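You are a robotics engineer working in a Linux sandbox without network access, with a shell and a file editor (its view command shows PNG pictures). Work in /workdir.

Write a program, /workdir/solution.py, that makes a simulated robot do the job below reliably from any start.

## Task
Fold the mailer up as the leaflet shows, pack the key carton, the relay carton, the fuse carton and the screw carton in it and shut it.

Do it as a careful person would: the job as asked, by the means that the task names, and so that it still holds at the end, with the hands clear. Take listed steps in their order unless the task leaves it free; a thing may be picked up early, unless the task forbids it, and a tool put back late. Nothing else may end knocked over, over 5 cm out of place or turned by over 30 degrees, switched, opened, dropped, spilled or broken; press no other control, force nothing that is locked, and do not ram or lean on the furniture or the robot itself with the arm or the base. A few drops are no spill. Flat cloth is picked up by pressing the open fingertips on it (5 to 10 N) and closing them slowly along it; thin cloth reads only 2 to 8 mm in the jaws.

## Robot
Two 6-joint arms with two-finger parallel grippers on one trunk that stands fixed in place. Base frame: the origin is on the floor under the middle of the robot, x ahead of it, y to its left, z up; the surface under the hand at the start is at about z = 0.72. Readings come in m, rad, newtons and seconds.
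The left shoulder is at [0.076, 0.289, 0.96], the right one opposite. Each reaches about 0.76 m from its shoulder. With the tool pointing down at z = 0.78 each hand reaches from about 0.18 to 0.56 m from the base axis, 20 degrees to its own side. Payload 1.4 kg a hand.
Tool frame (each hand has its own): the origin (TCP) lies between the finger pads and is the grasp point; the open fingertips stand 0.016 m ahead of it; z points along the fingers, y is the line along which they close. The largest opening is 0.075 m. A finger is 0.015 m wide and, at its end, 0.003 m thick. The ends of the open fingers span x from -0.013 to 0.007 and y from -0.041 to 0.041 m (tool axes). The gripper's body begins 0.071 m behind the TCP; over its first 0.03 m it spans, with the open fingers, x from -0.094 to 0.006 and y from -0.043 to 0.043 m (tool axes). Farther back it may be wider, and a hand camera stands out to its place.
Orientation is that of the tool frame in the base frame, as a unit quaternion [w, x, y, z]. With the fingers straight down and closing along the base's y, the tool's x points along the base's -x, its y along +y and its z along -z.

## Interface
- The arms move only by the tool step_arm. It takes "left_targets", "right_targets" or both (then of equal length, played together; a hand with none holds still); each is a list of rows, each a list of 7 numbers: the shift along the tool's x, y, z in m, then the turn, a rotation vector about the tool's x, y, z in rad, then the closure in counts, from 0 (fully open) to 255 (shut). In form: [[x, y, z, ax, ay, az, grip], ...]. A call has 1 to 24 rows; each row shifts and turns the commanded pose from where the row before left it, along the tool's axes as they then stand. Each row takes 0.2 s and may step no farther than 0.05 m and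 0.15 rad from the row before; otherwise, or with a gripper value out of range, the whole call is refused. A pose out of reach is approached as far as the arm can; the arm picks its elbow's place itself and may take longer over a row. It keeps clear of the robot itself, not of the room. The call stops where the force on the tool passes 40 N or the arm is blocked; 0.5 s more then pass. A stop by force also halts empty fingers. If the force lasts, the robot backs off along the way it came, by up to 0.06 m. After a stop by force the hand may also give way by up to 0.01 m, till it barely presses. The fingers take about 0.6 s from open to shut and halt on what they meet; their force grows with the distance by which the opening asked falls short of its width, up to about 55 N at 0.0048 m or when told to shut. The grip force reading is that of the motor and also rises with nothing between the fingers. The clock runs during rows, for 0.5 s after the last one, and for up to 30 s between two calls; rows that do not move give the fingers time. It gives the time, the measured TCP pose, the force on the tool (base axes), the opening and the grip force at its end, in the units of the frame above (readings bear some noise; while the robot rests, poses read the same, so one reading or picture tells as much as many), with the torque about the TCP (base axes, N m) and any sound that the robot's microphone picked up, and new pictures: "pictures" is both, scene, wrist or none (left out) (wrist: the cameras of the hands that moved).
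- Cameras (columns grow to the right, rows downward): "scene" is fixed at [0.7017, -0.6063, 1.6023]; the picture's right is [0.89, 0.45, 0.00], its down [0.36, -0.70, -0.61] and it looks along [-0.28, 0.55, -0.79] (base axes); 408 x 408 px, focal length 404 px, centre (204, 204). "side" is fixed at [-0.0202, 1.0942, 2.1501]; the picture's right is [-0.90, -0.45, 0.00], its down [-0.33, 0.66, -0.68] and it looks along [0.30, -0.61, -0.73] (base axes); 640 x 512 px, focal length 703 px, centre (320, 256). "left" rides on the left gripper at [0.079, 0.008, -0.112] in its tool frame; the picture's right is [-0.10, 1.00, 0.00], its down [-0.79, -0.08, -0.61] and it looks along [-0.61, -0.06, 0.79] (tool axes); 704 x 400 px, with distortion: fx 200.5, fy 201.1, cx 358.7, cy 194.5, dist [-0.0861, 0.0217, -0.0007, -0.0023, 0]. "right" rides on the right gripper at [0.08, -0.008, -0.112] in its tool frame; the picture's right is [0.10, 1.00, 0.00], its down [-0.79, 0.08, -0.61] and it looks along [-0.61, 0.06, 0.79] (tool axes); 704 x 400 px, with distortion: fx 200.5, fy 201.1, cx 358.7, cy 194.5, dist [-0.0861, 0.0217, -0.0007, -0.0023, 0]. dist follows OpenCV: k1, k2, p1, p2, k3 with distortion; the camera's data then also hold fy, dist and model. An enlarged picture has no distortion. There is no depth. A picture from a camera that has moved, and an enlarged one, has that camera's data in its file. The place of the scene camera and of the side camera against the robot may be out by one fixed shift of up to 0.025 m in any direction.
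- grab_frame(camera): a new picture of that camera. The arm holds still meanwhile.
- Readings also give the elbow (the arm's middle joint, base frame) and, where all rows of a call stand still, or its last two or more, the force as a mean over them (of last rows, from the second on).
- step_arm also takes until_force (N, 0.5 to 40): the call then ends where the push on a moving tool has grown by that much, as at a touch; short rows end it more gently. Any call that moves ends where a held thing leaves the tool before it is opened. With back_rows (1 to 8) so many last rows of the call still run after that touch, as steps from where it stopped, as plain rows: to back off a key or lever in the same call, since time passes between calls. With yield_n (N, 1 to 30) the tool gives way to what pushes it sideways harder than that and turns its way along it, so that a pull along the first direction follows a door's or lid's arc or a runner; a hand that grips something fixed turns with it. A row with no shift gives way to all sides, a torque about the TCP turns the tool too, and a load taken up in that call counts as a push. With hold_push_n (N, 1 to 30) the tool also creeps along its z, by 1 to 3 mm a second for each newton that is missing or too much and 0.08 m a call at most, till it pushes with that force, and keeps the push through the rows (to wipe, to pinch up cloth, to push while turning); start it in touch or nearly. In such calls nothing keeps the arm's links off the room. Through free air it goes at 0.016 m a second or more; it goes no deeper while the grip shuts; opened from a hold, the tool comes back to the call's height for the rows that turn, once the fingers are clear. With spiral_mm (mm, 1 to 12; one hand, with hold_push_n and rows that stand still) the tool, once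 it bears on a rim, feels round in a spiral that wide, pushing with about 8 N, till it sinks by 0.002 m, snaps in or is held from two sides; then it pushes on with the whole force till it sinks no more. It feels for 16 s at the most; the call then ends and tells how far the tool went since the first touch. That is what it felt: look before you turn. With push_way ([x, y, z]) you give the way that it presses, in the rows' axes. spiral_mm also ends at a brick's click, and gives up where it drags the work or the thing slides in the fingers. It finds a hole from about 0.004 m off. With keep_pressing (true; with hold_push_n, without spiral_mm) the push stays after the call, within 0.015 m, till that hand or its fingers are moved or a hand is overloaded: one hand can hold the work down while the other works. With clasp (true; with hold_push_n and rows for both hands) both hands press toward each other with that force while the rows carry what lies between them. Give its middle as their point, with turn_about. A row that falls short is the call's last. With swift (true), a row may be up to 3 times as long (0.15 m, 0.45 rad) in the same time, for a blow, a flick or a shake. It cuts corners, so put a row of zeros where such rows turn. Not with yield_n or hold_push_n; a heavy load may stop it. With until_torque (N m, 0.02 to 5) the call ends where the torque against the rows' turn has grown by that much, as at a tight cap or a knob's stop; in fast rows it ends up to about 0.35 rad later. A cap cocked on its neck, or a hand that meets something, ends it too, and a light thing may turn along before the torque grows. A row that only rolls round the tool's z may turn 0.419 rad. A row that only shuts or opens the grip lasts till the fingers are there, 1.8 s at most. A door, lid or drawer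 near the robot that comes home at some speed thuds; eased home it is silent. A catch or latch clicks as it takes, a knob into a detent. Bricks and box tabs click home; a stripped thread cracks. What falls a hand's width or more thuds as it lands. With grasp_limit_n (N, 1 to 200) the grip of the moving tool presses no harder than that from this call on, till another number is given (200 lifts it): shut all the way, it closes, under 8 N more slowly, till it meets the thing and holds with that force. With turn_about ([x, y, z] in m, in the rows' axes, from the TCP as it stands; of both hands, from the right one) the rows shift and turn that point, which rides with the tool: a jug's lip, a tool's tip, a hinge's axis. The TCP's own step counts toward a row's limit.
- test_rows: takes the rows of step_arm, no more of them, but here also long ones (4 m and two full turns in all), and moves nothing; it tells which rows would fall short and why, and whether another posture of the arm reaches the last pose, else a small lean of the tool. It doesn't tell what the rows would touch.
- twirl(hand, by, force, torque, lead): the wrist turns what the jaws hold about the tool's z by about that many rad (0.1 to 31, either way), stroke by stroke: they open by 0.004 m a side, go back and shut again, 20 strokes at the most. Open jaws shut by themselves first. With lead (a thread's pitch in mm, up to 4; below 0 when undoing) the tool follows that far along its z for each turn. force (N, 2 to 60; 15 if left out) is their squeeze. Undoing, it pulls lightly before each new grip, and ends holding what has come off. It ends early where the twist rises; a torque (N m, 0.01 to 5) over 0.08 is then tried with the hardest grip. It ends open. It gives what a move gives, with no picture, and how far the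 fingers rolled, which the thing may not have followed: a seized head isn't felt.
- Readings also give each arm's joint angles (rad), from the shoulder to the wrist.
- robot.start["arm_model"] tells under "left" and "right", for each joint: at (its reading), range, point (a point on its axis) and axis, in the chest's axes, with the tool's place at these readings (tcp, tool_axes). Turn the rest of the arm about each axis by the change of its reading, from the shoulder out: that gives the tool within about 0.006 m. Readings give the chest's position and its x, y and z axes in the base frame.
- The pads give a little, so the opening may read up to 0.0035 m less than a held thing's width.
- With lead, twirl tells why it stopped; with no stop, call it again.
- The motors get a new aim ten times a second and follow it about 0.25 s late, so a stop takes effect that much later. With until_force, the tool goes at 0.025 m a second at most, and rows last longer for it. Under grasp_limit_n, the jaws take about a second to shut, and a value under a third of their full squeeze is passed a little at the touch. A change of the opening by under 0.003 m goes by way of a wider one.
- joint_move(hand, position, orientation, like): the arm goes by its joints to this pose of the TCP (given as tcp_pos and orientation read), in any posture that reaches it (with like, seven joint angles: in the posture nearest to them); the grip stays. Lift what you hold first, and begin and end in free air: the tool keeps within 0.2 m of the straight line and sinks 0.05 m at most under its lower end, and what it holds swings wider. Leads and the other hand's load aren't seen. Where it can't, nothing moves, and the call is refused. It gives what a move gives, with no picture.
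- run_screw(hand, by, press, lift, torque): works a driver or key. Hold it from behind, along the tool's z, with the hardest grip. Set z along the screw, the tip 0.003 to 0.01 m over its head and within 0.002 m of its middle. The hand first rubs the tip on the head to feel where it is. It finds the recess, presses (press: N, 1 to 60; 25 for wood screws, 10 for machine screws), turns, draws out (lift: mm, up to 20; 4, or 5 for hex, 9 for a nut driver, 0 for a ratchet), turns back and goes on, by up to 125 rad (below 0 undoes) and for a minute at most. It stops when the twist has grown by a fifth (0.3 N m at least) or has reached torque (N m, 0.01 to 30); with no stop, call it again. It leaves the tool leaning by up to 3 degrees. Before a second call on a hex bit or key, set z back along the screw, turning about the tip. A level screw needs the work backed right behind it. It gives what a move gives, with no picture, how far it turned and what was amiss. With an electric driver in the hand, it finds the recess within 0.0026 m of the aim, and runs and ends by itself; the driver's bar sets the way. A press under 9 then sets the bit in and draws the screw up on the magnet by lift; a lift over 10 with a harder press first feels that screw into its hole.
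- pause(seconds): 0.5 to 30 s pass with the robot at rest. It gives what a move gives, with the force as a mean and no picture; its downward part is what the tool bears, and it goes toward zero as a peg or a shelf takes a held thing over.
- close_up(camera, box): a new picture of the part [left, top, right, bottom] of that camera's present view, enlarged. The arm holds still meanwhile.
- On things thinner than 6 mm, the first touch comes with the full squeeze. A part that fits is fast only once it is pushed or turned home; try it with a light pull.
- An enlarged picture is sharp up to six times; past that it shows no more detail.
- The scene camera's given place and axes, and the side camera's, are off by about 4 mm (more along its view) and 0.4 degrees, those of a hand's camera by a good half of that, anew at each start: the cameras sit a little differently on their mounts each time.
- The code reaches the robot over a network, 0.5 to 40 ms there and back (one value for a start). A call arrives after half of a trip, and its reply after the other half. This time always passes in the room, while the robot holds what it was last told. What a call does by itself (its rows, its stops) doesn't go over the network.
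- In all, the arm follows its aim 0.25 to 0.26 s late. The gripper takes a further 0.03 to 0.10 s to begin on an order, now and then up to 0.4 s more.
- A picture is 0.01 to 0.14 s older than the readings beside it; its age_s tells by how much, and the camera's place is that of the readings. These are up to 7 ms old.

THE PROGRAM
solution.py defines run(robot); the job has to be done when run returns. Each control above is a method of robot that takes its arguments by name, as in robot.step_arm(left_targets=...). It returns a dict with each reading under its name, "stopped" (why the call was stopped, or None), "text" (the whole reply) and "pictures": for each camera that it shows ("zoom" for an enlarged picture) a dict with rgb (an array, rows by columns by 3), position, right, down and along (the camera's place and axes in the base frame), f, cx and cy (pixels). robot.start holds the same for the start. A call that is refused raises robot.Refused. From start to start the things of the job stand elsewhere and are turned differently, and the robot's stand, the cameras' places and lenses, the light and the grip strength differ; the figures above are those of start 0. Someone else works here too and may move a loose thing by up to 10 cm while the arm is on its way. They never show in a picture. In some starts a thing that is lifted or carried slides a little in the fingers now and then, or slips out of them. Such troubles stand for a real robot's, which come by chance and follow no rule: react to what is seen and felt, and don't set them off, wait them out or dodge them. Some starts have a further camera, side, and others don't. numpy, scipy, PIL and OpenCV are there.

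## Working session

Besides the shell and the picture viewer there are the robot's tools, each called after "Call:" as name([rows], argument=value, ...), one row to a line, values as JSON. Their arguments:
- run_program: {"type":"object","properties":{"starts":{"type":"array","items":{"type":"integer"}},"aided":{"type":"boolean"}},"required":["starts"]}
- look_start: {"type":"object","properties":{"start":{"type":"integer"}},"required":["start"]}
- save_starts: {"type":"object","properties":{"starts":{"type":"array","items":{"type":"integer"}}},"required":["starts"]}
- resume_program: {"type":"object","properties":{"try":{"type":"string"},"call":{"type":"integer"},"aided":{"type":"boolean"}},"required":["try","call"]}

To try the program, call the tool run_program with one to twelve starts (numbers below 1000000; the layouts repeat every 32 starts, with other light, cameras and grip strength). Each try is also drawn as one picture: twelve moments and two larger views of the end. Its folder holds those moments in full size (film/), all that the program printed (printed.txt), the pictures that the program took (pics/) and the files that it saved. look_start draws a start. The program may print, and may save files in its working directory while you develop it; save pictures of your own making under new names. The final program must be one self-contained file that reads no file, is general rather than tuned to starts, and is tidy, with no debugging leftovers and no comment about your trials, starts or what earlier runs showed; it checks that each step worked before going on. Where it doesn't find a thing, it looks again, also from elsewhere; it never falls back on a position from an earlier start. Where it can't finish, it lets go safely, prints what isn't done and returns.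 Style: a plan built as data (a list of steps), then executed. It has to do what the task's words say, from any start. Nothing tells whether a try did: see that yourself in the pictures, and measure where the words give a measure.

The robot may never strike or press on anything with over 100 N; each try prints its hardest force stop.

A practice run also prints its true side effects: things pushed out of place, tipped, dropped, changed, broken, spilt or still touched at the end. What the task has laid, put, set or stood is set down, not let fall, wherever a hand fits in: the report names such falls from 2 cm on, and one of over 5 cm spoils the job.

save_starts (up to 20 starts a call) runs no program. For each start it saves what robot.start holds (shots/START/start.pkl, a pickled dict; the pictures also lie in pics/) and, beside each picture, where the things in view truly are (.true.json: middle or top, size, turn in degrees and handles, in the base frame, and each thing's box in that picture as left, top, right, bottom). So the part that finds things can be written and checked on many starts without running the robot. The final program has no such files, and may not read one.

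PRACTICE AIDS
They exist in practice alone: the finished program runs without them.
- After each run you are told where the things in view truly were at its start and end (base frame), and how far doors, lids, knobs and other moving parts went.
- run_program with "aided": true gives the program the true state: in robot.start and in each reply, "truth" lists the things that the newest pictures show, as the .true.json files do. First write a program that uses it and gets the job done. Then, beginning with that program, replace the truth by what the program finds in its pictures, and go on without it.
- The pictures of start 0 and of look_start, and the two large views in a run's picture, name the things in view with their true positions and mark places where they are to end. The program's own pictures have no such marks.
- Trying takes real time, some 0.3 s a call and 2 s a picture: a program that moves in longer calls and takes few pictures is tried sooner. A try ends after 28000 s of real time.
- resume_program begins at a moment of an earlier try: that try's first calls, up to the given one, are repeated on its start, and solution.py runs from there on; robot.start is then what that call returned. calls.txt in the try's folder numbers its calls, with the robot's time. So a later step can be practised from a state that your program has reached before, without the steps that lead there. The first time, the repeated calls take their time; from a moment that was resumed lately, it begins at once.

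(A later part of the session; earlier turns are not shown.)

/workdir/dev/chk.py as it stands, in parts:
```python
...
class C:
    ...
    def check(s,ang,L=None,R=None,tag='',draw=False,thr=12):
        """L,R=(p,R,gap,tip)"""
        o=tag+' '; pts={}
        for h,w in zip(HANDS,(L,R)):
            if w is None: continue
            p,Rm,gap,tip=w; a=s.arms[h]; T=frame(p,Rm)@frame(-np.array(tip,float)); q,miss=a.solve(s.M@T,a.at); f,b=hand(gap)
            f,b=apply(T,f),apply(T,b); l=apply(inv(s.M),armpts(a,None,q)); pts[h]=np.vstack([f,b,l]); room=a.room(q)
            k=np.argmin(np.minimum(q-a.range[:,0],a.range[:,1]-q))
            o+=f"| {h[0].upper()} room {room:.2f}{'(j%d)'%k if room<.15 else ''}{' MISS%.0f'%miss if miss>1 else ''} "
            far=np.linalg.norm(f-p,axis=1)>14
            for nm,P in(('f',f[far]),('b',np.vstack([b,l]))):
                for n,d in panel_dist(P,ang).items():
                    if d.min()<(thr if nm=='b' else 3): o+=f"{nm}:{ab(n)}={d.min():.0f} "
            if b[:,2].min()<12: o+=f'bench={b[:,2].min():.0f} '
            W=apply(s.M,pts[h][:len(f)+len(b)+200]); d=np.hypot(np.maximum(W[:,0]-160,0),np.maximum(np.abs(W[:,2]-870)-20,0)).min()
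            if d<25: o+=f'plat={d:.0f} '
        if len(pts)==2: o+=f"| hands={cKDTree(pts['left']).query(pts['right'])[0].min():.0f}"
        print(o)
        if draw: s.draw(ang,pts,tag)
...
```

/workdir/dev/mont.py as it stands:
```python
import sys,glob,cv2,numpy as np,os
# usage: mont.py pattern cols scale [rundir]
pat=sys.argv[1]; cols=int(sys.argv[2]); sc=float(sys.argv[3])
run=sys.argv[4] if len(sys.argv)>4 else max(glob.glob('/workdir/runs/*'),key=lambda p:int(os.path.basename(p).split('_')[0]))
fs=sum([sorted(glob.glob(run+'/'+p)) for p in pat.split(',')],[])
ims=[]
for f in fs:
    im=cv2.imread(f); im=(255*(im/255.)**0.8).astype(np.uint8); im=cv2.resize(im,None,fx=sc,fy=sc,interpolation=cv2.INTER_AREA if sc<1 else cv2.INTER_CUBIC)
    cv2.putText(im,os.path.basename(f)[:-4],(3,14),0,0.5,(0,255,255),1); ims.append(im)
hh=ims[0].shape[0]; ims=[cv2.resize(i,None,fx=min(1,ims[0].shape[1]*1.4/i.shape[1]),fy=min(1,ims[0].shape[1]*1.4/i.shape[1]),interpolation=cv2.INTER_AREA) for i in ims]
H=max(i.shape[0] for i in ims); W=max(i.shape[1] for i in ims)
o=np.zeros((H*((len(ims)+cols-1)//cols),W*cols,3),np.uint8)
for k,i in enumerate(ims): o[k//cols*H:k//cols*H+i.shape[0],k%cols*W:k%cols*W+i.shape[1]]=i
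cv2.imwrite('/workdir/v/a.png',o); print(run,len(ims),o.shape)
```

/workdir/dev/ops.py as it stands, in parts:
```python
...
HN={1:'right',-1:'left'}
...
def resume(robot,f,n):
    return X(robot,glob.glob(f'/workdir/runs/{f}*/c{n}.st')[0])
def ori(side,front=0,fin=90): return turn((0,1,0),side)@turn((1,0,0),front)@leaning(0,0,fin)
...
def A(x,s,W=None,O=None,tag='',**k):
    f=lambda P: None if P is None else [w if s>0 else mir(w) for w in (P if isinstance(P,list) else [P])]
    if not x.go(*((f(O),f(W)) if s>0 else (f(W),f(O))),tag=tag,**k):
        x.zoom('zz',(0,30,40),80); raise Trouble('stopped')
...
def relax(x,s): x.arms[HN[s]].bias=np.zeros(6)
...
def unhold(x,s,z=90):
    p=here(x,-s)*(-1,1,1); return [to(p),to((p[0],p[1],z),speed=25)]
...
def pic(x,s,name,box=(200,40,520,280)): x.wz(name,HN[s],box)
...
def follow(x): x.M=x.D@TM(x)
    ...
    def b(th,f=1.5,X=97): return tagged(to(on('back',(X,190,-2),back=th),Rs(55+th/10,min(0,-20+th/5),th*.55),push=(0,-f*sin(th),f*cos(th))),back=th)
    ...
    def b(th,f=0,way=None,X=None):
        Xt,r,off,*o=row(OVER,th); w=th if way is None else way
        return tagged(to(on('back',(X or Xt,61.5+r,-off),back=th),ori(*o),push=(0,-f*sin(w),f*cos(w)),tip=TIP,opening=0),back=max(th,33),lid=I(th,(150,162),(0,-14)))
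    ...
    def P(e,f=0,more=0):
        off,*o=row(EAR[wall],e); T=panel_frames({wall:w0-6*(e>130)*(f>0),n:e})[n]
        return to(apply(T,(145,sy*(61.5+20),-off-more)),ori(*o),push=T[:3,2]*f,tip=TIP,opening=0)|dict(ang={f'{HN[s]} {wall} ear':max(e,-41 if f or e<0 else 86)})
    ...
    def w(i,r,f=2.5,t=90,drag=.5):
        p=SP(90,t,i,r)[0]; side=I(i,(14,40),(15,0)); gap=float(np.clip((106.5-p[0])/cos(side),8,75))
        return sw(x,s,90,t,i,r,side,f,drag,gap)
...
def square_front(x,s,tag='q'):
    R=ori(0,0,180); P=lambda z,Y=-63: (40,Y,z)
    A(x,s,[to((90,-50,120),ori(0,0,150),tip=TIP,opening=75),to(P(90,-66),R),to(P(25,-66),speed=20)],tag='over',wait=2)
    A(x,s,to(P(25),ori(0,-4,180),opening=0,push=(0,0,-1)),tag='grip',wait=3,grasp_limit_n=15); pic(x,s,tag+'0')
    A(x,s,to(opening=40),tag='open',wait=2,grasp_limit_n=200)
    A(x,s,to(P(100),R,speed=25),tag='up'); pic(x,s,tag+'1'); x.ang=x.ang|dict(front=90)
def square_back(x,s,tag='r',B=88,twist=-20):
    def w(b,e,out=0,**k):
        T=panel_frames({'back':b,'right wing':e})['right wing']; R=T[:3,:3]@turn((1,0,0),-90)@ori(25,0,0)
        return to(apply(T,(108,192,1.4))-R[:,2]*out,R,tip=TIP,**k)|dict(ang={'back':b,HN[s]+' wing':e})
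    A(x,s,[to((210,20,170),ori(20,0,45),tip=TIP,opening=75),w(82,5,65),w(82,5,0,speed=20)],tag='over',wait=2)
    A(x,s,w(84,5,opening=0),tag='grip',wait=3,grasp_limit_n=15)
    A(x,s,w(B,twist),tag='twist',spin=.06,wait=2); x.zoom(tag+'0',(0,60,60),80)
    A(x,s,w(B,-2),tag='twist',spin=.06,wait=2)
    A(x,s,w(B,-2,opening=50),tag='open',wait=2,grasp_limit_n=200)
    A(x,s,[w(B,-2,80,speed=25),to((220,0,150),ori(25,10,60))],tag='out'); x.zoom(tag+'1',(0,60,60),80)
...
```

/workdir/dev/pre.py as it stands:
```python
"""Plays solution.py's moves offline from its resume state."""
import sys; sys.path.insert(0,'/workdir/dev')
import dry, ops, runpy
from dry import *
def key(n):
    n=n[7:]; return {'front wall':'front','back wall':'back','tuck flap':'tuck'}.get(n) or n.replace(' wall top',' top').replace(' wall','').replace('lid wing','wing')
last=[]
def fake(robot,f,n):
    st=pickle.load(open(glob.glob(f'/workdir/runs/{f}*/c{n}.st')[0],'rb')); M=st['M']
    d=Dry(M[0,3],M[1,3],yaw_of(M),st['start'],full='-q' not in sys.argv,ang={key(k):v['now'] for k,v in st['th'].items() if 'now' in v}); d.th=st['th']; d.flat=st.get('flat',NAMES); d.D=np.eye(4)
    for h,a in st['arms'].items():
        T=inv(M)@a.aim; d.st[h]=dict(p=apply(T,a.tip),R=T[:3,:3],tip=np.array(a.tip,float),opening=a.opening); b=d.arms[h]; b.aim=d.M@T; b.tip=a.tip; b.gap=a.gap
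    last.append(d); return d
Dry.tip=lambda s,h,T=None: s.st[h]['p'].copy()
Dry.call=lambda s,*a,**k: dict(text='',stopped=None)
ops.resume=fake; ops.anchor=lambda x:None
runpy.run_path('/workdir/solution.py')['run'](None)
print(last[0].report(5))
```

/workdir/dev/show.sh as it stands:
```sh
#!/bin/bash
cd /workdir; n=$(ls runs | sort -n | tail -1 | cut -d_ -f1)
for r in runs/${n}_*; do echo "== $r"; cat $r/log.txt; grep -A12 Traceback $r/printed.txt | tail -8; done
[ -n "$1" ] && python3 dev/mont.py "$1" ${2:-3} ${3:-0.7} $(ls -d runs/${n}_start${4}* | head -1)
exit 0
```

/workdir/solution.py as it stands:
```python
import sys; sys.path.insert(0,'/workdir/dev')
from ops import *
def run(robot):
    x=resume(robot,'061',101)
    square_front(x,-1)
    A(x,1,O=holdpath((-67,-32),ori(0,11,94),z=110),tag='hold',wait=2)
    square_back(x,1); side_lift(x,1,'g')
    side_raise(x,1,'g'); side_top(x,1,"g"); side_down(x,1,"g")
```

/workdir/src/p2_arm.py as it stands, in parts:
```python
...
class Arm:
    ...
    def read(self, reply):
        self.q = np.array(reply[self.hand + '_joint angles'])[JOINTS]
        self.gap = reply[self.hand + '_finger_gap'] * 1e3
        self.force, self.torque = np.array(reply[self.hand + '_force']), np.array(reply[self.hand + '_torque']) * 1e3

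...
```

```bash
cd /workdir; dev/show.sh 'r0.png,ga.png,gb.png,g[0-9].png' 4 0.55
```

```text
== runs/062_start28
#102 over L[-39,-67,25] e[1,-1,0] F[0,0,-1] 
#103 grip L[-40,-64,21] e[0,-1,-4] F[-3,-2,0] gap56.9 
    q0 F=76 lbe=88 lfe=89 rbe=90 rfe=91 riw=1 rlw=11 rwt=-1 M[-3,0,1],1,0
#105 open L[-41,-64,22] e[-1,-1,-3] F[-2,-2,0] 
#106 up L[-40,-64,98] e[0,-1,-2] F[0,1,-1] 
    q1 F=76 lbe=88 lfe=89 rbe=90 rfe=91 riw=1 rlw=11 rwt=-1 M[-3,0,1],1,0
#109 hold L[-67,-32,5] e[0,0,3] F[0,-2,22] 
#110 over R[107,76,131] e[-1,-2,0] F[1,0,1] 
#111 grip R[107,72,129] e[-1,-2,-2] F[1,-1,-1] gap48.1 
#112 twist R[108,71,130] e[0,-1,-1] F[-1,-1,1] gap10.2 
    r0 B=85 F=76 lbe=88 lfe=89 rbe=90 rlw=-8 M[-3,0,1],1,0
#114 twist R[109,66,131] e[1,0,-1] F[1,2,-1] gap2.6 
#115 open R[108,63,130] e[0,-4,-2] F[0,0,-1] 
#116 out R[219,-3,149] e[-1,-3,-1] F[0,2,0] 
    r1 B=88 F=76 lbe=88 lfe=89 liw=1 rlw=-2 M[-3,0,1],1,0
#118 edge R[243,-8,33] e[11,4,32] F[10,-4,23] 
#119 lift R[197,-27,41] e[-21,-15,0] F[1,1,0] 
    ga B=88 F=76 lbe=88 lfe=89 rfe=91 riw=1 rwt=-1 M[-3,0,1],1,0
#121 off R[236,-19,39] e[-19,-7,9] F[-3,-1,3] 
    gb B=88 F=76 lbe=88 lfe=89 liw=1 riw=1 rwt=-1 M[-3,0,1],1,0
#123 under R[237,-4,3] e[25,8,0] F[7,0,3] 
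#124 30 R[190,-3,64] e[7,9,3] F[3,2,1] 
    g0 F=76 lbe=88 lfe=89 rbe=90 rfe=91 riw=62 rwt=13 M[-3,0,1],1,0
#126 92 R[88,-21,90] e[-5,-9,-2] F[1,1,0] 
    g1 B=88 F=76 lbe=88 lfe=89 rbe=90 rfe=91 rlw=-2 M[-3,0,1],1,0
#128 top R[75,-30,81] e[-10,-18,-6] F[0,0,1] 
#129 top R[82,-21,74] e[2,-9,-8] F[0,-2,0] 
    g2 F=76 lbe=88 lfe=89 rbe=90 rfe=91 riw=29 rlw=-2 rwt=-1 M[-3,0,1],1,0
#131 top R[82,-16,69] e[7,-4,-6] F[0,0,0] 
#132 top R[80,-11,65] e[6,1,-3] F[0,0,0] 
#133 top R[79,-9,59] e[6,3,-1] F[0,-3,0] 
    g3 F=76 lbe=88 lfe=89 rbe=90 rfe=91 riw=29 rlw=-2 rwt=-1 M[-3,0,1],1,0
#135 slide R[60,-8,64] e[-5,4,6] F[0,0,-1] 
#136 slide R[54,-10,54] e[-2,2,2] F[0,-2,0] 
#137 slide R[48,-10,46] e[-3,2,1] F[1,-1,1] 
    g4 F=76 lbe=88 lfe=89 rbe=90 rfe=91 rlw=-2 rwt=-1 M[-3,0,1],1,0
#139 62 R[57,-11,35] e[0,1,0] F[2,-2,1] 
#140 62 R[64,-13,26] e[1,-1,-1] F[0,0,1] 
#141 62 R[74,-13,21] e[2,-1,0] F[0,1,-1] 
    g5 F=76 lbe=88 lfe=89 rbe=90 rfe=91 riw=29 rwt=-1 M[-3,0,1],1,0
#143 80 R[81,-12,17] e[2,0,1] F[-1,0,0] 
#144 80 R[86,-10,15] e[0,2,1] F[0,0,1] 
    g6 F=76 lbe=88 lfe=89 rbe=90 rfe=91 riw=29 rwt=-1 M[-3,0,1],1,0
#146 pinch R[91,-7,14] e[-4,5,2] F[1,-1,4] gap2.1 
    g7 F=76 lbe=88 lfe=89 rbe=92 rfe=92 riw=29 rwt=-1 M[-3,0,1],1,0
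runs/062_start28 11 (672, 1256, 3)
```

View /workdir/v/a.png

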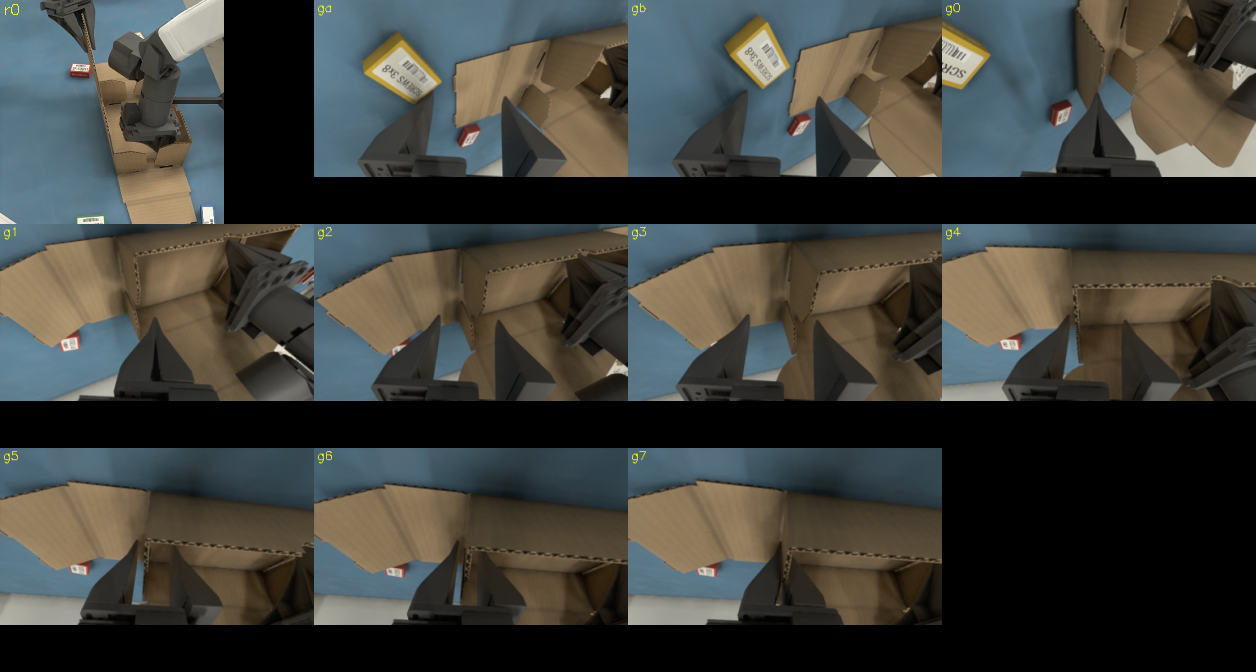

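```bash
cd /workdir; python3 - <<'E'
s=open('/workdir/dev/ops.py').read()
s=s.replace("""    A(x,s,to(P(25),ori(0,-4,180),opening=0,push=(0,0,-1)),tag='grip',wait=3,grasp_limit_n=15); pic(x,s,tag+'0')""","""    A(x,s,to(P(25),opening=24),tag='near',wait=2); grip(x,s,15)
    A(x,s,to(P(25),ori(0,-4,180),push=(0,0,-1)),tag='lean',wait=2); pic(x,s,tag+'0')""")
s=s.replace("""    A(x,s,w(84,5,opening=0),tag='grip',wait=3,grasp_limit_n=15)""","""    A(x,s,w(84,5,opening=20),tag='near',wait=2); grip(x,s,15)""")
s+='''
def grip(x,s,F):
    A(x,s,to(opening=0,push=x.M[:3,:3].T@getattr(x.arms[HN[s]],'push',np.zeros(3))*(s,1,1)),tag='grip',wait=1,grasp_limit_n=F)
def side_lift(x,s,tag,F=5):
    R=ori(50,15)
    A(x,s,[to((250,-12,70),R,opening=0,tip=TIP),to((248,-12,15),speed=20),to((246,-12,2),speed=5),to((235,-12,2),push=(-2,0,0),speed=3),to((234,-12,2),push=(-F,0,0))],tag='edge',wait=2)
    A(x,s,[to((170+64*cos(a),-12,2+64*sin(a)),push=np.array((-F*cos(a)-1.5*sin(a),0,1.5*cos(a)-F*sin(a)))) for a in(8,16,24,32,40)],speed=4,tag='lift'); pic(x,s,tag+'a')
    A(x,s,[to((226,-12,36)),to((255,-12,30),speed=15)],speed=8,tag='off'); pic(x,s,tag+'b')
'''
open('/workdir/dev/ops.py','w').write(s)
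s=open('/workdir/dev/chk.py').read()
s=s.replace("            if b[:,2].min()<12:","            if f[:,2].min()<-3: o+=f'bench(f)={f[:,2].min():.0f} '\n            if b[:,2].min()<12:")
open('/workdir/dev/chk.py','w').write(s)
E
python3 dev/pre.py | grep "bench\|^\["
```

```text
[(np.float64(0.12), 'hold', 'l', 4, 'plat'), (np.float64(0.16), 'top', 'r', 0, 'plat'), (np.float64(0.17), 'top', 'r', 0, 'plat'), (np.float64(0.18), '62', 'r', 0, 'plat'), (np.float64(0.18), '80', 'r', 0, 'plat')]
```

Call:
resume_program(try="061_start28", call=101, aided=true)

```text
start 28: the program ran to its end; ended at 276 s after 49 calls; force stops 0; side effects: kit box is still touched; kit box right side is still touched; kit box right inner is still touched; picture: runs/063_start28/film.png
truly, at the start (base frame, m): mailer middle [0.373, -0.12, 0.721], turned -91.0 degrees; key carton middle [0.305, 0.154, 0.728], turned -101.0 degrees; mailer inside top [0.377, -0.12, 0.723], turned -91.0 degrees; relay carton middle [0.5, 0.094, 0.73], turned -6.0 degrees; fuse carton middle [0.466, -0.332, 0.728], turned -17.0 degrees; screw carton middle [0.334, -0.416, 0.728], turned -169.0 degrees; mailer left front ear middle [0.283, 0.009, 0.721], turned to -0.0 degrees (shut 90.0, open 0.0); mailer left outer wall middle [0.375, 0.015, 0.721], turned to 0.0 degrees (shut 90.0, open 0.0); mailer left wall top middle [0.376, 0.05, 0.721], turned to 0.0 degrees (shut 90.0, open 0.0); mailer right front ear middle [0.28, -0.246, 0.721], turned to -0.0 degrees (shut 90.0, open 0.0); mailer front wall middle [0.28, -0.119, 0.721], turned to 0.0 degrees (shut 90.0, open 0.0); mailer right outer wall middle [0.371, -0.255, 0.721], turned to 0.0 degrees (shut 90.0, open 0.0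); mailer left inner wall middle [0.376, 0.084, 0.721], turned to 0.0 degrees (shut 90.0, open 0.0); mailer right wall top middle [0.371, -0.29, 0.721], turned to 0.0 degrees (shut 90.0, open 0.0); mailer right inner wall middle [0.37, -0.324, 0.721], turned to 0.0 degrees (shut 90.0, open 0.0); mailer right back ear middle [0.463, -0.249, 0.721], turned to 0.0 degrees (shut 90.0, open 0.0)
truly, at the end (base frame, m): mailer middle [0.378, -0.12, 0.721], turned -88.0 degrees; key carton middle [0.305, 0.154, 0.728], turned -101.0 degrees; mailer inside top [0.382, -0.12, 0.723], turned -88.0 degrees; relay carton middle [0.5, 0.094, 0.73], turned -6.0 degrees; fuse carton middle [0.466, -0.332, 0.728], turned -17.0 degrees; screw carton middle [0.334, -0.416, 0.728], turned -170.0 degrees; mailer right front ear middle [0.345, -0.222, 0.754], turned to 89.5 degrees (shut 90.0, open 0.0); mailer right inner wall middle [0.381, -0.21, 0.755], turned to 78.3 degrees (shut 90.0, open 0.0); mailer right outer wall middle [0.381, -0.224, 0.753], turned to 89.0 degrees (shut 90.0, open 0.0); mailer left front ear middle [0.338, -0.022, 0.754], turned to 89.3 degrees (shut 90.0, open 0.0); mailer right wall top middle [0.381, -0.221, 0.785], turned to 87.0 degrees (shut 90.0, open 0.0); mailer right back ear middle [0.416, -0.219, 0.752], turned to 89.5 degrees (shut 90.0, open 0.0); mailer front wall middle [0.314, -0.123, 0.753], turned to 85.9 degrees (shut 90.0, open 0.0); mailer left outer wall middle [0.373, 0.014, 0.722], turned to 0.0 degrees (shut 90.0, open 0.0); mailer left back ear middle [0.409, -0.018, 0.752], turned to 87.9 degrees (shut 90.0, open 0.0); mailer left wall top middle [0.372, 0.049, 0.722], turned to -0.1 degrees (shut 90.0, open 0.0)
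truly, parts that move: mailer left front ear turns from 90 (shut) to 0 (open) degrees: -0 at the start, -0 to 89.4 on the way, 89.3 at the end; mailer left outer wall turns from 90 (shut) to 0 (open) degrees: 0 at the start, 0 to 0.1 on the way, 0 at the end; mailer left wall top turns from 90 (shut) to 0 (open) degrees: 0 at the start, -0.1 to 0 on the way, -0.1 at the end; mailer right front ear turns from 90 (shut) to 0 (open) degrees: -0 at the start, -0 to 115.6 on the way, 89.5 at the end; mailer front wall turns from 90 (shut) to 0 (open) degrees: 0 at the start, 0 to 92.2 on the way, 85.9 at the end; mailer right outer wall turns from 90 (shut) to 0 (open) degrees: 0 at the start, 0 to 90.4 on the way, 89 at the end; mailer left inner wall turns from 90 (shut) to 0 (open) degrees: 0 at the start, 0 to 0.9 on the way, 0.8 at the end; mailer right wall top turns from 90 (shut) to 0 (open) degrees: 0 at the start, -0.8 to 98.4 on the way, 87 at the end
```

```bash
cd /workdir; dev/show.sh 'ga.png,gb.png,g[0-9].png' 4 0.55
```

```text
== runs/063_start28
#102 over L[-39,-67,25] e[1,-1,0] F[0,0,-1] 
#103 near L[-42,-64,24] e[-2,-1,-1] F[-3,-2,0] 
#104 grip L[-41,-63,24] e[-1,0,-1] F[0,0,1] gap2.6 
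#105 lean L[-41,-62,25] e[-1,1,0] F[-2,-1,1] gap2.6 
    q0 F=92 lbe=88 lfe=89 rbe=90 rfe=91 riw=1 rlw=11 rwt=-1 M[-2,1,2],1,0
#107 open L[-40,-63,25] e[0,0,0] F[-1,-1,0] 
#108 up L[-40,-64,97] e[0,-1,-3] F[-1,-1,-1] 
    q1 F=86 lbe=88 lfe=89 rbe=90 rfe=91 riw=1 rlw=11 rwt=-1 M[-2,1,1],1,0
#111 hold L[-67,-33,5] e[0,-1,3] F[0,0,25] 
#112 over R[108,76,130] e[0,-3,-1] F[0,0,0] 
#113 near R[108,70,128] e[0,-3,-3] F[0,1,0] 
#114 grip R[108,72,129] e[0,-2,-3] F[0,1,0] gap2.7 
#115 twist R[106,71,128] e[-1,0,-3] F[-1,-2,0] gap2.7 
    r0 B=88 F=86 lbe=88 lfe=89 rbe=90 rlw=-18 M[-2,1,1],1,0
#117 twist R[109,66,129] e[1,-1,-3] F[1,1,0] gap2.7 
#118 open R[108,66,130] e[0,-1,-2] F[0,2,0] 
#119 out R[218,-3,149] e[-2,-3,-1] F[0,0,0] 
    r1 B=89 F=86 lbe=88 lfe=89 liw=1 rlw=-2 M[-2,1,1],1,0
#121 edge R[240,-13,3] e[6,-1,1] F[9,-1,0] 
#122 lift R[229,-13,38] e[10,-1,-5] F[9,-1,2] 
    ga B=89 F=86 lbe=88 lfe=89 liw=1 riw=17 rwt=15 M[-3,2,1],1,0
#124 off R[256,-16,27] e[1,-4,-3] F[-2,-1,1] 
    gb B=89 F=86 lbe=88 lfe=89 liw=1 riw=3 M[-3,2,1],1,0
#126 under R[235,-9,3] e[23,3,0] F[11,-2,1] 
#127 30 R[184,-10,60] e[2,2,-1] F[2,2,0] 
    g0 F=86 lbe=88 lfe=89 rbe=90 rfe=91 riw=14 row=25 rwt=21 M[-4,3,1],2,0
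#129 92 R[94,-18,90] e[1,-6,-2] F[1,2,1] 
    g1 F=86 lbe=88 lfe=89 rbe=90 rfe=91 riw=9 rlw=-2 row=90 rwt=16 M[-4,3,1],2,0
#131 top R[76,-18,88] e[-9,-6,1] F[0,0,4] 
#132 top R[75,-18,81] e[-4,-6,-1] F[0,1,4] 
    g2 F=86 lbe=88 lfe=89 rbe=90 rfe=91 riw=16 rlw=-2 row=87 rwt=57 M[-4,3,1],2,0
#134 top R[79,-18,69] e[4,-6,-6] F[-1,-1,3] 
#135 top R[78,-17,65] e[5,-5,-3] F[1,-2,7] 
#136 top R[71,-17,62] e[-2,-5,2] F[-1,-3,7] 
    g3 F=88 lbe=88 lfe=89 rbe=90 rfe=108 riw=15 row=86 rwt=90 M[-4,3,1],2,0
#138 slide R[67,-16,59] e[2,-4,0] F[1,-3,5] 
#139 slide R[57,-7,53] e[1,5,0] F[1,-3,5] 
#140 slide R[51,-4,47] e[1,8,2] F[1,-3,5] 
    g4 F=89 lbe=88 lfe=89 rbe=90 rfe=105 riw=29 row=90 rwt=86 M[-4,3,1],2,0
#142 62 R[56,-4,36] e[0,8,1] F[1,-2,2] 
#143 62 R[62,-6,29] e[-1,6,1] F[-1,0,3] gap40.9 
#144 62 R[71,-7,23] e[-1,5,2] F[-1,1,2] gap32.6 
    g5 F=88 lbe=88 lfe=89 rbe=90 rfe=91 riw=54 row=89 rwt=98 M[-4,3,1],2,0
#146 80 R[79,-9,18] e[0,3,3] F[-1,1,3] 
#147 80 R[82,-8,19] e[-4,4,5] F[1,-2,11] gap22.2 
    g6 F=86 lbe=88 lfe=89 rbe=90 rfe=90 riw=78 row=90 rwt=86 M[-4,3,1],2,0
#149 pinch R[88,-9,18] e[-7,3,5] F[0,-3,13] gap21.6 
    g7 F=86 lbe=88 lfe=89 rbe=90 rfe=90 riw=78 row=89 rwt=87 M[-4,3,1],2,0
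runs/063_start28 10 (654, 1548, 3)
```

View /workdir/v/a.png

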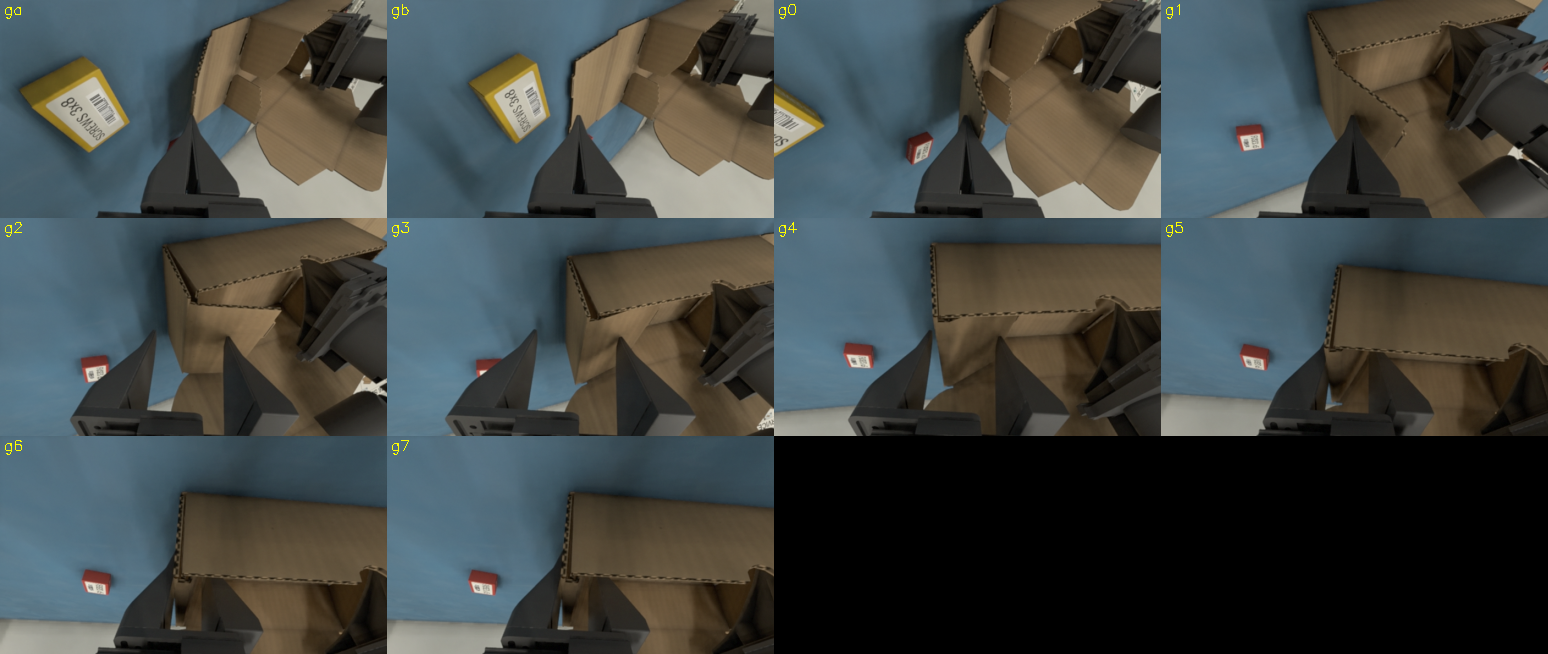

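```bash
cd /workdir; cat > solution.py <<'E'
import sys; sys.path.insert(0,'/workdir/dev')
from ops import *
def run(robot):
    x=resume(robot,'063',150); s=1
    relax(x,1)
    A(x,s,to((96,-12,16),ori(0,25),tip=TIP),tag='centre',wait=2); pic(x,s,'h0')
    for F in (15,25,40,200):
        grip(x,s,F); A(x,s,to((99,-12,16)),tag='centre',wait=2); pic(x,s,f'h{F:03}')
    A(x,s,to(opening=35),tag='open',wait=3); pic(x,s,'h5')
    A(x,s,to((100,-25,100),speed=20),tag='up',wait=3); pic(x,s,'h6')
E
python3 dev/pre.py -q
```

```text
[(np.float64(0.21), 'centre', 'r', 0, 'plat'), (np.float64(0.21), 'grip', 'r', 0, 'plat'), (np.float64(0.22), 'centre', 'r', 0, 'plat'), (np.float64(0.22), 'grip', 'r', 0, 'plat'), (np.float64(0.22), 'open', 'r', 0, 'plat')]
```

Call:
resume_program(try="063_start28", call=150, aided=true)

```text
start 28: the program ran to its end; ended at 290 s after 18 calls; force stops 0; side effects: kit box is still touched; picture: runs/064_start28/film.png
truly, at the start (base frame, m): mailer middle [0.373, -0.12, 0.721], turned -91.0 degrees; key carton middle [0.305, 0.154, 0.728], turned -101.0 degrees; mailer inside top [0.377, -0.12, 0.723], turned -91.0 degrees; relay carton middle [0.5, 0.094, 0.73], turned -6.0 degrees; fuse carton middle [0.466, -0.332, 0.728], turned -17.0 degrees; screw carton middle [0.334, -0.416, 0.728], turned -169.0 degrees; mailer left front ear middle [0.283, 0.009, 0.721], turned to -0.0 degrees (shut 90.0, open 0.0); mailer left outer wall middle [0.375, 0.015, 0.721], turned to 0.0 degrees (shut 90.0, open 0.0); mailer left wall top middle [0.376, 0.05, 0.721], turned to 0.0 degrees (shut 90.0, open 0.0); mailer right front ear middle [0.28, -0.246, 0.721], turned to -0.0 degrees (shut 90.0, open 0.0); mailer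 front wall middle [0.28, -0.119, 0.721], turned to 0.0 degrees (shut 90.0, open 0.0); mailer right outer wall middle [0.371, -0.255, 0.721], turned to 0.0 degrees (shut 90.0, open 0.0); mailer left inner wall middle [0.376, 0.084, 0.721], turned to 0.0 degrees (shut 90.0, open 0.0); mailer right wall top middle [0.371, -0.29, 0.721], turned to 0.0 degrees (shut 90.0, open 0.0); mailer right inner wall middle [0.37, -0.324, 0.721], turned to 0.0 degrees (shut 90.0, open 0.0); mailer right back ear middle [0.463, -0.249, 0.721], turned to 0.0 degrees (shut 90.0, open 0.0)
truly, at the end (base frame, m): mailer middle [0.378, -0.12, 0.721], turned -88.0 degrees; key carton middle [0.305, 0.154, 0.728], turned -101.0 degrees; mailer inside top [0.382, -0.12, 0.723], turned -88.0 degrees; relay carton middle [0.5, 0.094, 0.73], turned -6.0 degrees; fuse carton middle [0.466, -0.332, 0.728], turned -17.0 degrees; screw carton middle [0.334, -0.416, 0.728], turned -170.0 degrees; mailer left front ear middle [0.338, -0.021, 0.754], turned to 89.3 degrees (shut 90.0, open 0.0); mailer right wall top middle [0.381, -0.221, 0.785], turned to 76.8 degrees (shut 90.0, open 0.0); mailer front wall middle [0.314, -0.123, 0.753], turned to 85.9 degrees (shut 90.0, open 0.0); mailer left outer wall middle [0.373, 0.014, 0.722], turned to 0.1 degrees (shut 90.0, open 0.0); mailer left back ear middle [0.409, -0.019, 0.752], turned to 87.9 degrees (shut 90.0, open 0.0); mailer right front ear middle [0.345, -0.222, 0.754], turned to 89.5 degrees (shut 90.0, open 0.0); mailer right inner wall middle [0.381, -0.217, 0.755], turned to 102.4 degrees (shut 90.0, open 0.0); mailer right outer wall middle [0.381, -0.224, 0.753], turned to 89.7 degrees (shut 90.0, open 0.0); mailer right lid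 wing middle [0.446, -0.234, 0.845], turned to -1.6 degrees (shut 90.0, open 0.0); mailer left wall top middle [0.372, 0.049, 0.722], turned to -0.1 degrees (shut 90.0, open 0.0)
truly, parts that move: mailer left front ear turns from 90 (shut) to 0 (open) degrees: -0 at the start, -0 to 89.4 on the way, 89.3 at the end; mailer left outer wall turns from 90 (shut) to 0 (open) degrees: 0 at the start, 0 to 0.1 on the way, 0.1 at the end; mailer left wall top turns from 90 (shut) to 0 (open) degrees: 0 at the start, -0.1 to 0 on the way, -0.1 at the end; mailer right front ear turns from 90 (shut) to 0 (open) degrees: -0 at the start, -0 to 115.6 on the way, 89.5 at the end; mailer front wall turns from 90 (shut) to 0 (open) degrees: 0 at the start, 0 to 92.2 on the way, 85.9 at the end; mailer right outer wall turns from 90 (shut) to 0 (open) degrees: 0 at the start, 0 to 90.4 on the way, 89.7 at the end; mailer left inner wall turns from 90 (shut) to 0 (open) degrees: 0 at the start, 0 to 0.9 on the way, 0.8 at the end; mailer right wall top turns from 90 (shut) to 0 (open) degrees: 0 at the start, -0.8 to 98.4 on the way, 76.8 at the end
```

```bash
cd /workdir; dev/show.sh 'h*.png' 4 0.55
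```

```text
== runs/064_start28
#151 centre R[92,-9,19] e[-4,3,3] F[1,1,-1] gap21.8 
    h0 F=86 lbe=88 lfe=89 rbe=90 rfe=90 riw=79 row=89 rwt=87 M[-4,3,1],2,0
#153 grip R[92,-9,19] e[-4,3,3] F[2,1,-1] gap21.4 
#154 centre R[94,-8,19] e[-5,4,3] F[0,2,2] gap19.7 
    h015 F=86 lbe=88 lfe=89 rbe=90 rfe=90 riw=87 row=89 rwt=81 M[-4,3,1],2,0
#156 grip R[95,-9,19] e[-4,3,3] F[2,1,0] gap15.0 
#157 centre R[98,-9,19] e[-1,3,3] F[-1,2,-1] gap9.2 
    h025 F=86 lbe=88 lfe=89 rbe=90 rfe=90 riw=110 row=90 rwt=70 M[-4,3,1],2,0
#159 grip R[98,-10,19] e[-1,2,3] F[0,2,0] gap8.3 
#160 centre R[98,-10,19] e[-1,2,3] F[0,2,0] gap8.3 
    h040 F=86 lbe=88 lfe=89 rbe=90 rfe=90 riw=110 row=90 rwt=70 M[-4,3,1],2,0
#162 grip R[98,-10,19] e[-1,2,3] F[-1,1,0] gap8.2 
#163 centre R[98,-10,19] e[-1,2,3] F[0,3,-1] gap8.2 
    h200 F=86 lbe=88 lfe=89 rbe=90 rfe=90 riw=110 row=90 rwt=70 M[-4,3,1],2,0
#165 open R[98,-10,19] e[-1,2,3] F[1,1,-1] 
    h5 F=86 lbe=88 lfe=89 rbe=90 rfe=90 riw=103 row=90 rwt=76 M[-4,3,1],2,0
#167 up R[99,-27,100] e[-1,-2,0] F[0,0,-1] 
    h6 F=86 lbe=88 lfe=89 rfe=90 riw=102 rlw=-2 row=90 rwt=77 M[-4,3,1],2,0
runs/064_start28 7 (436, 1548, 3)
```

View /workdir/v/a.png

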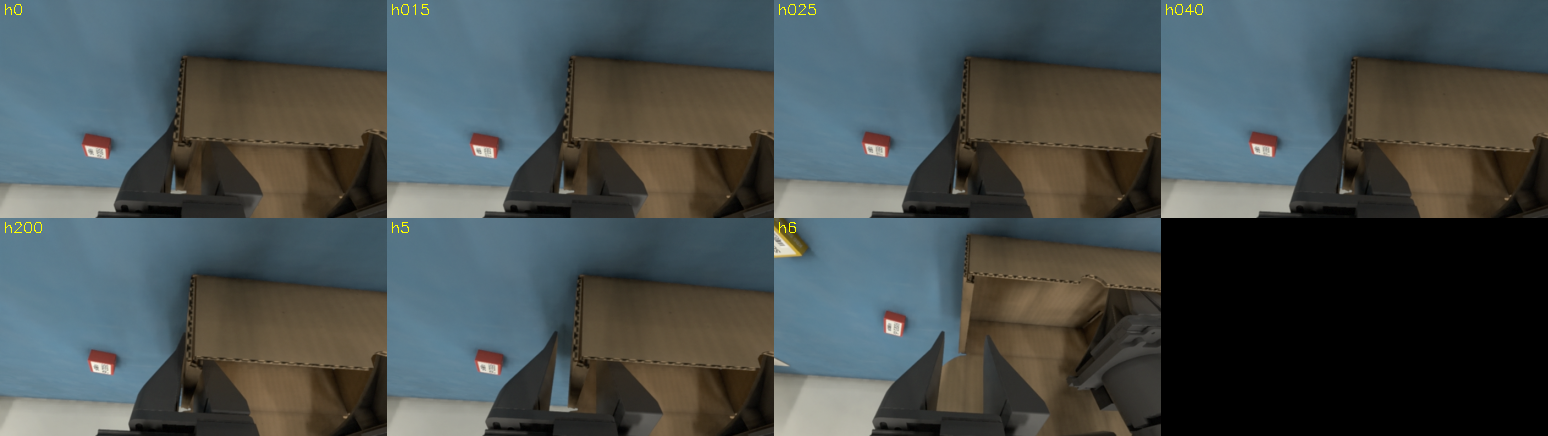

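```bash
cd /workdir; grep -i -n "click\|sound\|hear" runs/064_start28/full.txt runs/063_start28/full.txt | head; cat > solution.py <<'E'
import sys; sys.path.insert(0,'/workdir/dev')
from ops import *
def run(robot):
    x=resume(robot,'064',168); s=1; follow(x)
    R=ori(0,0,180); P=lambda z,f=0,**k: to((98,0,z),R,push=(0,0,-f),tip=TIP,opening=0,**k)
    A(x,s,[to((100,-10,110),ori(0,15,135),tip=TIP,opening=0),P(90),P(72,speed=8),P(67,2,speed=3)],tag='over',wait=2); pic(x,s,'h0')
    for F in (8,14,20,27):
        A(x,s,P(66,F),tag='press',wait=3); pic(x,s,f'h{F:03}')
    A(x,s,[P(67),P(100,speed=20)],tag='up',wait=3); pic(x,s,'h6')
E
python3 dev/pre.py
```

```text
over.0 | L room 0.88 | R room 0.92 b:tuck=1 | hands=3
over.1 | L room 0.88 | R room 0.77 b:tuck=3 | hands=3
over.2 | L room 0.88 | R room 0.84 b:tuck=-0 | hands=5
over.3 | L room 0.88 | R room 0.86 b:tuck=-0 | hands=8
press.0 | L room 0.88 | R room 0.86 b:tuck=-1 | hands=9
press.0 | L room 0.88 | R room 0.86 b:tuck=-1 | hands=9
press.0 | L room 0.88 | R room 0.86 b:tuck=-1 | hands=9
press.0 | L room 0.88 | R room 0.86 b:tuck=-1 | hands=9
up.0 | L room 0.88 | R room 0.86 b:tuck=-0 | hands=8
up.1 | L room 0.88 | R room 0.74 b:tuck=12 | hands=5
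[(np.float64(0.74), 'up', 'r', 1, ''), (np.float64(0.77), 'over', 'r', 1, ''), (np.float64(0.81), 'press', 'r', 0, 'plat'), (np.float64(0.84), 'over', 'r', 2, ''), (np.float64(0.85), 'press', 'r', 0, 'plat')]
```

```bash
cd /workdir; cat > solution.py <<'E'
import sys; sys.path.insert(0,'/workdir/dev')
from ops import *
def run(robot):
    x=resume(robot,'064',168); s=1; follow(x)
    R=ori(0,12,20); P=lambda z,f=0,**k: to((96,-5,z),R,push=(0,0,-f),tip=(3,0,16),opening=0,**k)
    A(x,s,to((130,-20,120)),unhold(x,s,110)+[to((-220,-20,120))],tag='away')
    A(x,s,[to((110,-10,110),ori(0,15,45),tip=TIP,opening=0),P(90),P(72,speed=8),P(67,2,speed=3)],tag='over',wait=2); pic(x,s,'h0')
    for F in (8,14,20,27):
        A(x,s,P(66,F),tag='press',wait=3); pic(x,s,f'h{F:03}')
    A(x,s,[P(67),P(100,speed=20)],tag='up',wait=3); pic(x,s,'h6')
E
python3 dev/pre.py
```

```text
[(np.float64(0.23), 'away', 'l', 0, 'plat'), (np.float64(0.36), 'press', 'r', 0, 'plat'), (np.float64(0.44), 'press', 'r', 0, 'plat'), (np.float64(0.56), 'away', 'l', 1, ''), (np.float64(0.7), 'away', 'r', 0, '')]
```

Call:
resume_program(try="064_start28", call=168, aided=true)

```text
start 28: the program ran to its end; ended at 307 s after 13 calls; force stops 0; side effects: none; picture: runs/065_start28/film.png
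truly, at the start (base frame, m): mailer middle [0.373, -0.12, 0.721], turned -91.0 degrees; key carton middle [0.305, 0.154, 0.728], turned -101.0 degrees; mailer inside top [0.377, -0.12, 0.723], turned -91.0 degrees; relay carton middle [0.5, 0.094, 0.73], turned -6.0 degrees; fuse carton middle [0.466, -0.332, 0.728], turned -17.0 degrees; screw carton middle [0.334, -0.416, 0.728], turned -169.0 degrees; mailer left front ear middle [0.283, 0.009, 0.721], turned to -0.0 degrees (shut 90.0, open 0.0); mailer left outer wall middle [0.375, 0.015, 0.721], turned to 0.0 degrees (shut 90.0, open 0.0); mailer left wall top middle [0.376, 0.05, 0.721], turned to 0.0 degrees (shut 90.0, open 0.0); mailer right front ear middle [0.28, -0.246, 0.721], turned to -0.0 degrees (shut 90.0, open 0.0); mailer front wall middle [0.28, -0.119, 0.721], turned to 0.0 degrees (shut 90.0, open 0.0); mailer right outer wall middle [0.371, -0.255, 0.721], turned to 0.0 degrees (shut 90.0, open 0.0); mailer left inner wall middle [0.376, 0.084, 0.721], turned to 0.0 degrees (shut 90.0, open 0.0); mailer right wall top middle [0.371, -0.29, 0.721], turned to 0.0 degrees (shut 90.0, open 0.0); mailer right inner wall middle [0.37, -0.324, 0.721], turned to 0.0 degrees (shut 90.0, open 0.0); mailer right back ear middle [0.463, -0.249, 0.721], turned to 0.0 degrees (shut 90.0, open 0.0)
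truly, at the end (base frame, m): mailer middle [0.378, -0.12, 0.721], turned -88.0 degrees; key carton middle [0.305, 0.154, 0.728], turned -101.0 degrees; mailer inside top [0.382, -0.12, 0.723], turned -88.0 degrees; relay carton middle [0.5, 0.094, 0.73], turned -6.0 degrees; fuse carton middle [0.466, -0.332, 0.728], turned -17.0 degrees; screw carton middle [0.334, -0.416, 0.728], turned -170.0 degrees; mailer right wall top middle [0.381, -0.221, 0.784], turned to 92.7 degrees (shut 90.0, open 0.0); mailer right lid wing middle [0.447, -0.234, 0.845], turned to -1.6 degrees (shut 90.0, open 0.0); mailer right inner wall middle [0.381, -0.217, 0.753], turned to 86.6 degrees (shut 90.0, open 0.0); mailer right outer wall middle [0.381, -0.224, 0.753], turned to 89.5 degrees (shut 90.0, open 0.0); mailer right front ear middle [0.345, -0.222, 0.754], turned to 89.5 degrees (shut 90.0, open 0.0); mailer lid middle [0.442, -0.118, 0.844], turned to -0.3 degrees (shut 90.0, open 0.0); mailer left inner wall middle [0.371, 0.084, 0.722], turned to 0.8 degrees (shut 90.0, open 0.0); mailer left lid wing middle [0.438, -0.003, 0.845], turned to 0.0 degrees (shut 90.0, open 0.0); mailer front wall middle [0.314, -0.123, 0.753], turned to 85.9 degrees (shut 90.0, open 0.0); mailer left wall top middle [0.372, 0.049, 0.722], turned to -0.1 degrees (shut 90.0, open 0.0)
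truly, parts that move: mailer left front ear turns from 90 (shut) to 0 (open) degrees: -0 at the start, -0 to 89.3 on the way, 89.3 at the end; mailer left outer wall turns from 90 (shut) to 0 (open) degrees: 0 at the start, 0 to 0.1 on the way, 0.1 at the end; mailer left wall top turns from 90 (shut) to 0 (open) degrees: 0 at the start, -0.1 to 0 on the way, -0.1 at the end; mailer right front ear turns from 90 (shut) to 0 (open) degrees: -0 at the start, -0 to 90 on the way, 89.5 at the end; mailer front wall turns from 90 (shut) to 0 (open) degrees: 0 at the start, 0 to 85.9 on the way, 85.9 at the end; mailer right outer wall turns from 90 (shut) to 0 (open) degrees: 0 at the start, 0 to 90.4 on the way, 89.5 at the end; mailer left inner wall turns from 90 (shut) to 0 (open) degrees: 0 at the start, 0 to 0.8 on the way, 0.8 at the end; mailer right wall top turns from 90 (shut) to 0 (open) degrees: 0 at the start, 0 to 93.9 on the way, 92.7 at the end
```

```bash
cd /workdir; dev/show.sh 'h*.png' 3 0.6
```

```text
== runs/065_start28
#169 away L[-220,-20,120] e[0,0,0] F[1,1,0] R[129,-22,120] e[-1,-2,0] F[-1,0,-1] 
#170 over R[94,-11,66] e[-2,-6,-1] F[0,-2,5]  | heard: click, click
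    h0 B=89 F=86 liw=1 rfe=90 riw=99 rlw=-2 row=90 rwt=81 M[-3,0,1],1,0
#172 press R[94,-10,67] e[-2,-5,1] F[-1,1,11] 
    h008 B=89 F=86 liw=1 rfe=90 riw=99 rlw=-2 row=90 rwt=81 M[-3,0,1],1,0
#174 press R[93,-9,65] e[-3,-4,-1] F[1,0,16] 
    h014 B=89 F=86 liw=1 rfe=90 riw=90 rlw=-2 row=90 rwt=91 M[-3,0,1],1,0
#176 press R[93,-11,64] e[-3,-6,-2] F[1,0,23] 
    h020 B=89 F=86 liw=1 rfe=90 riw=87 rlw=-2 row=90 rwt=94 M[-3,0,1],1,0
#178 press R[94,-14,60] e[-2,-9,-6] F[1,1,27] 
    h027 B=89 F=86 liw=1 rfe=90 riw=86 rlw=-2 row=90 rwt=94 M[-3,0,1],1,0
#180 up R[93,-8,100] e[-3,-3,0] F[1,-1,-1] 
    h6 B=89 F=86 liw=1 rfe=90 riw=87 rlw=-2 row=90 rwt=93 M[-3,0,1],1,0
runs/065_start28 6 (476, 1266, 3)
```

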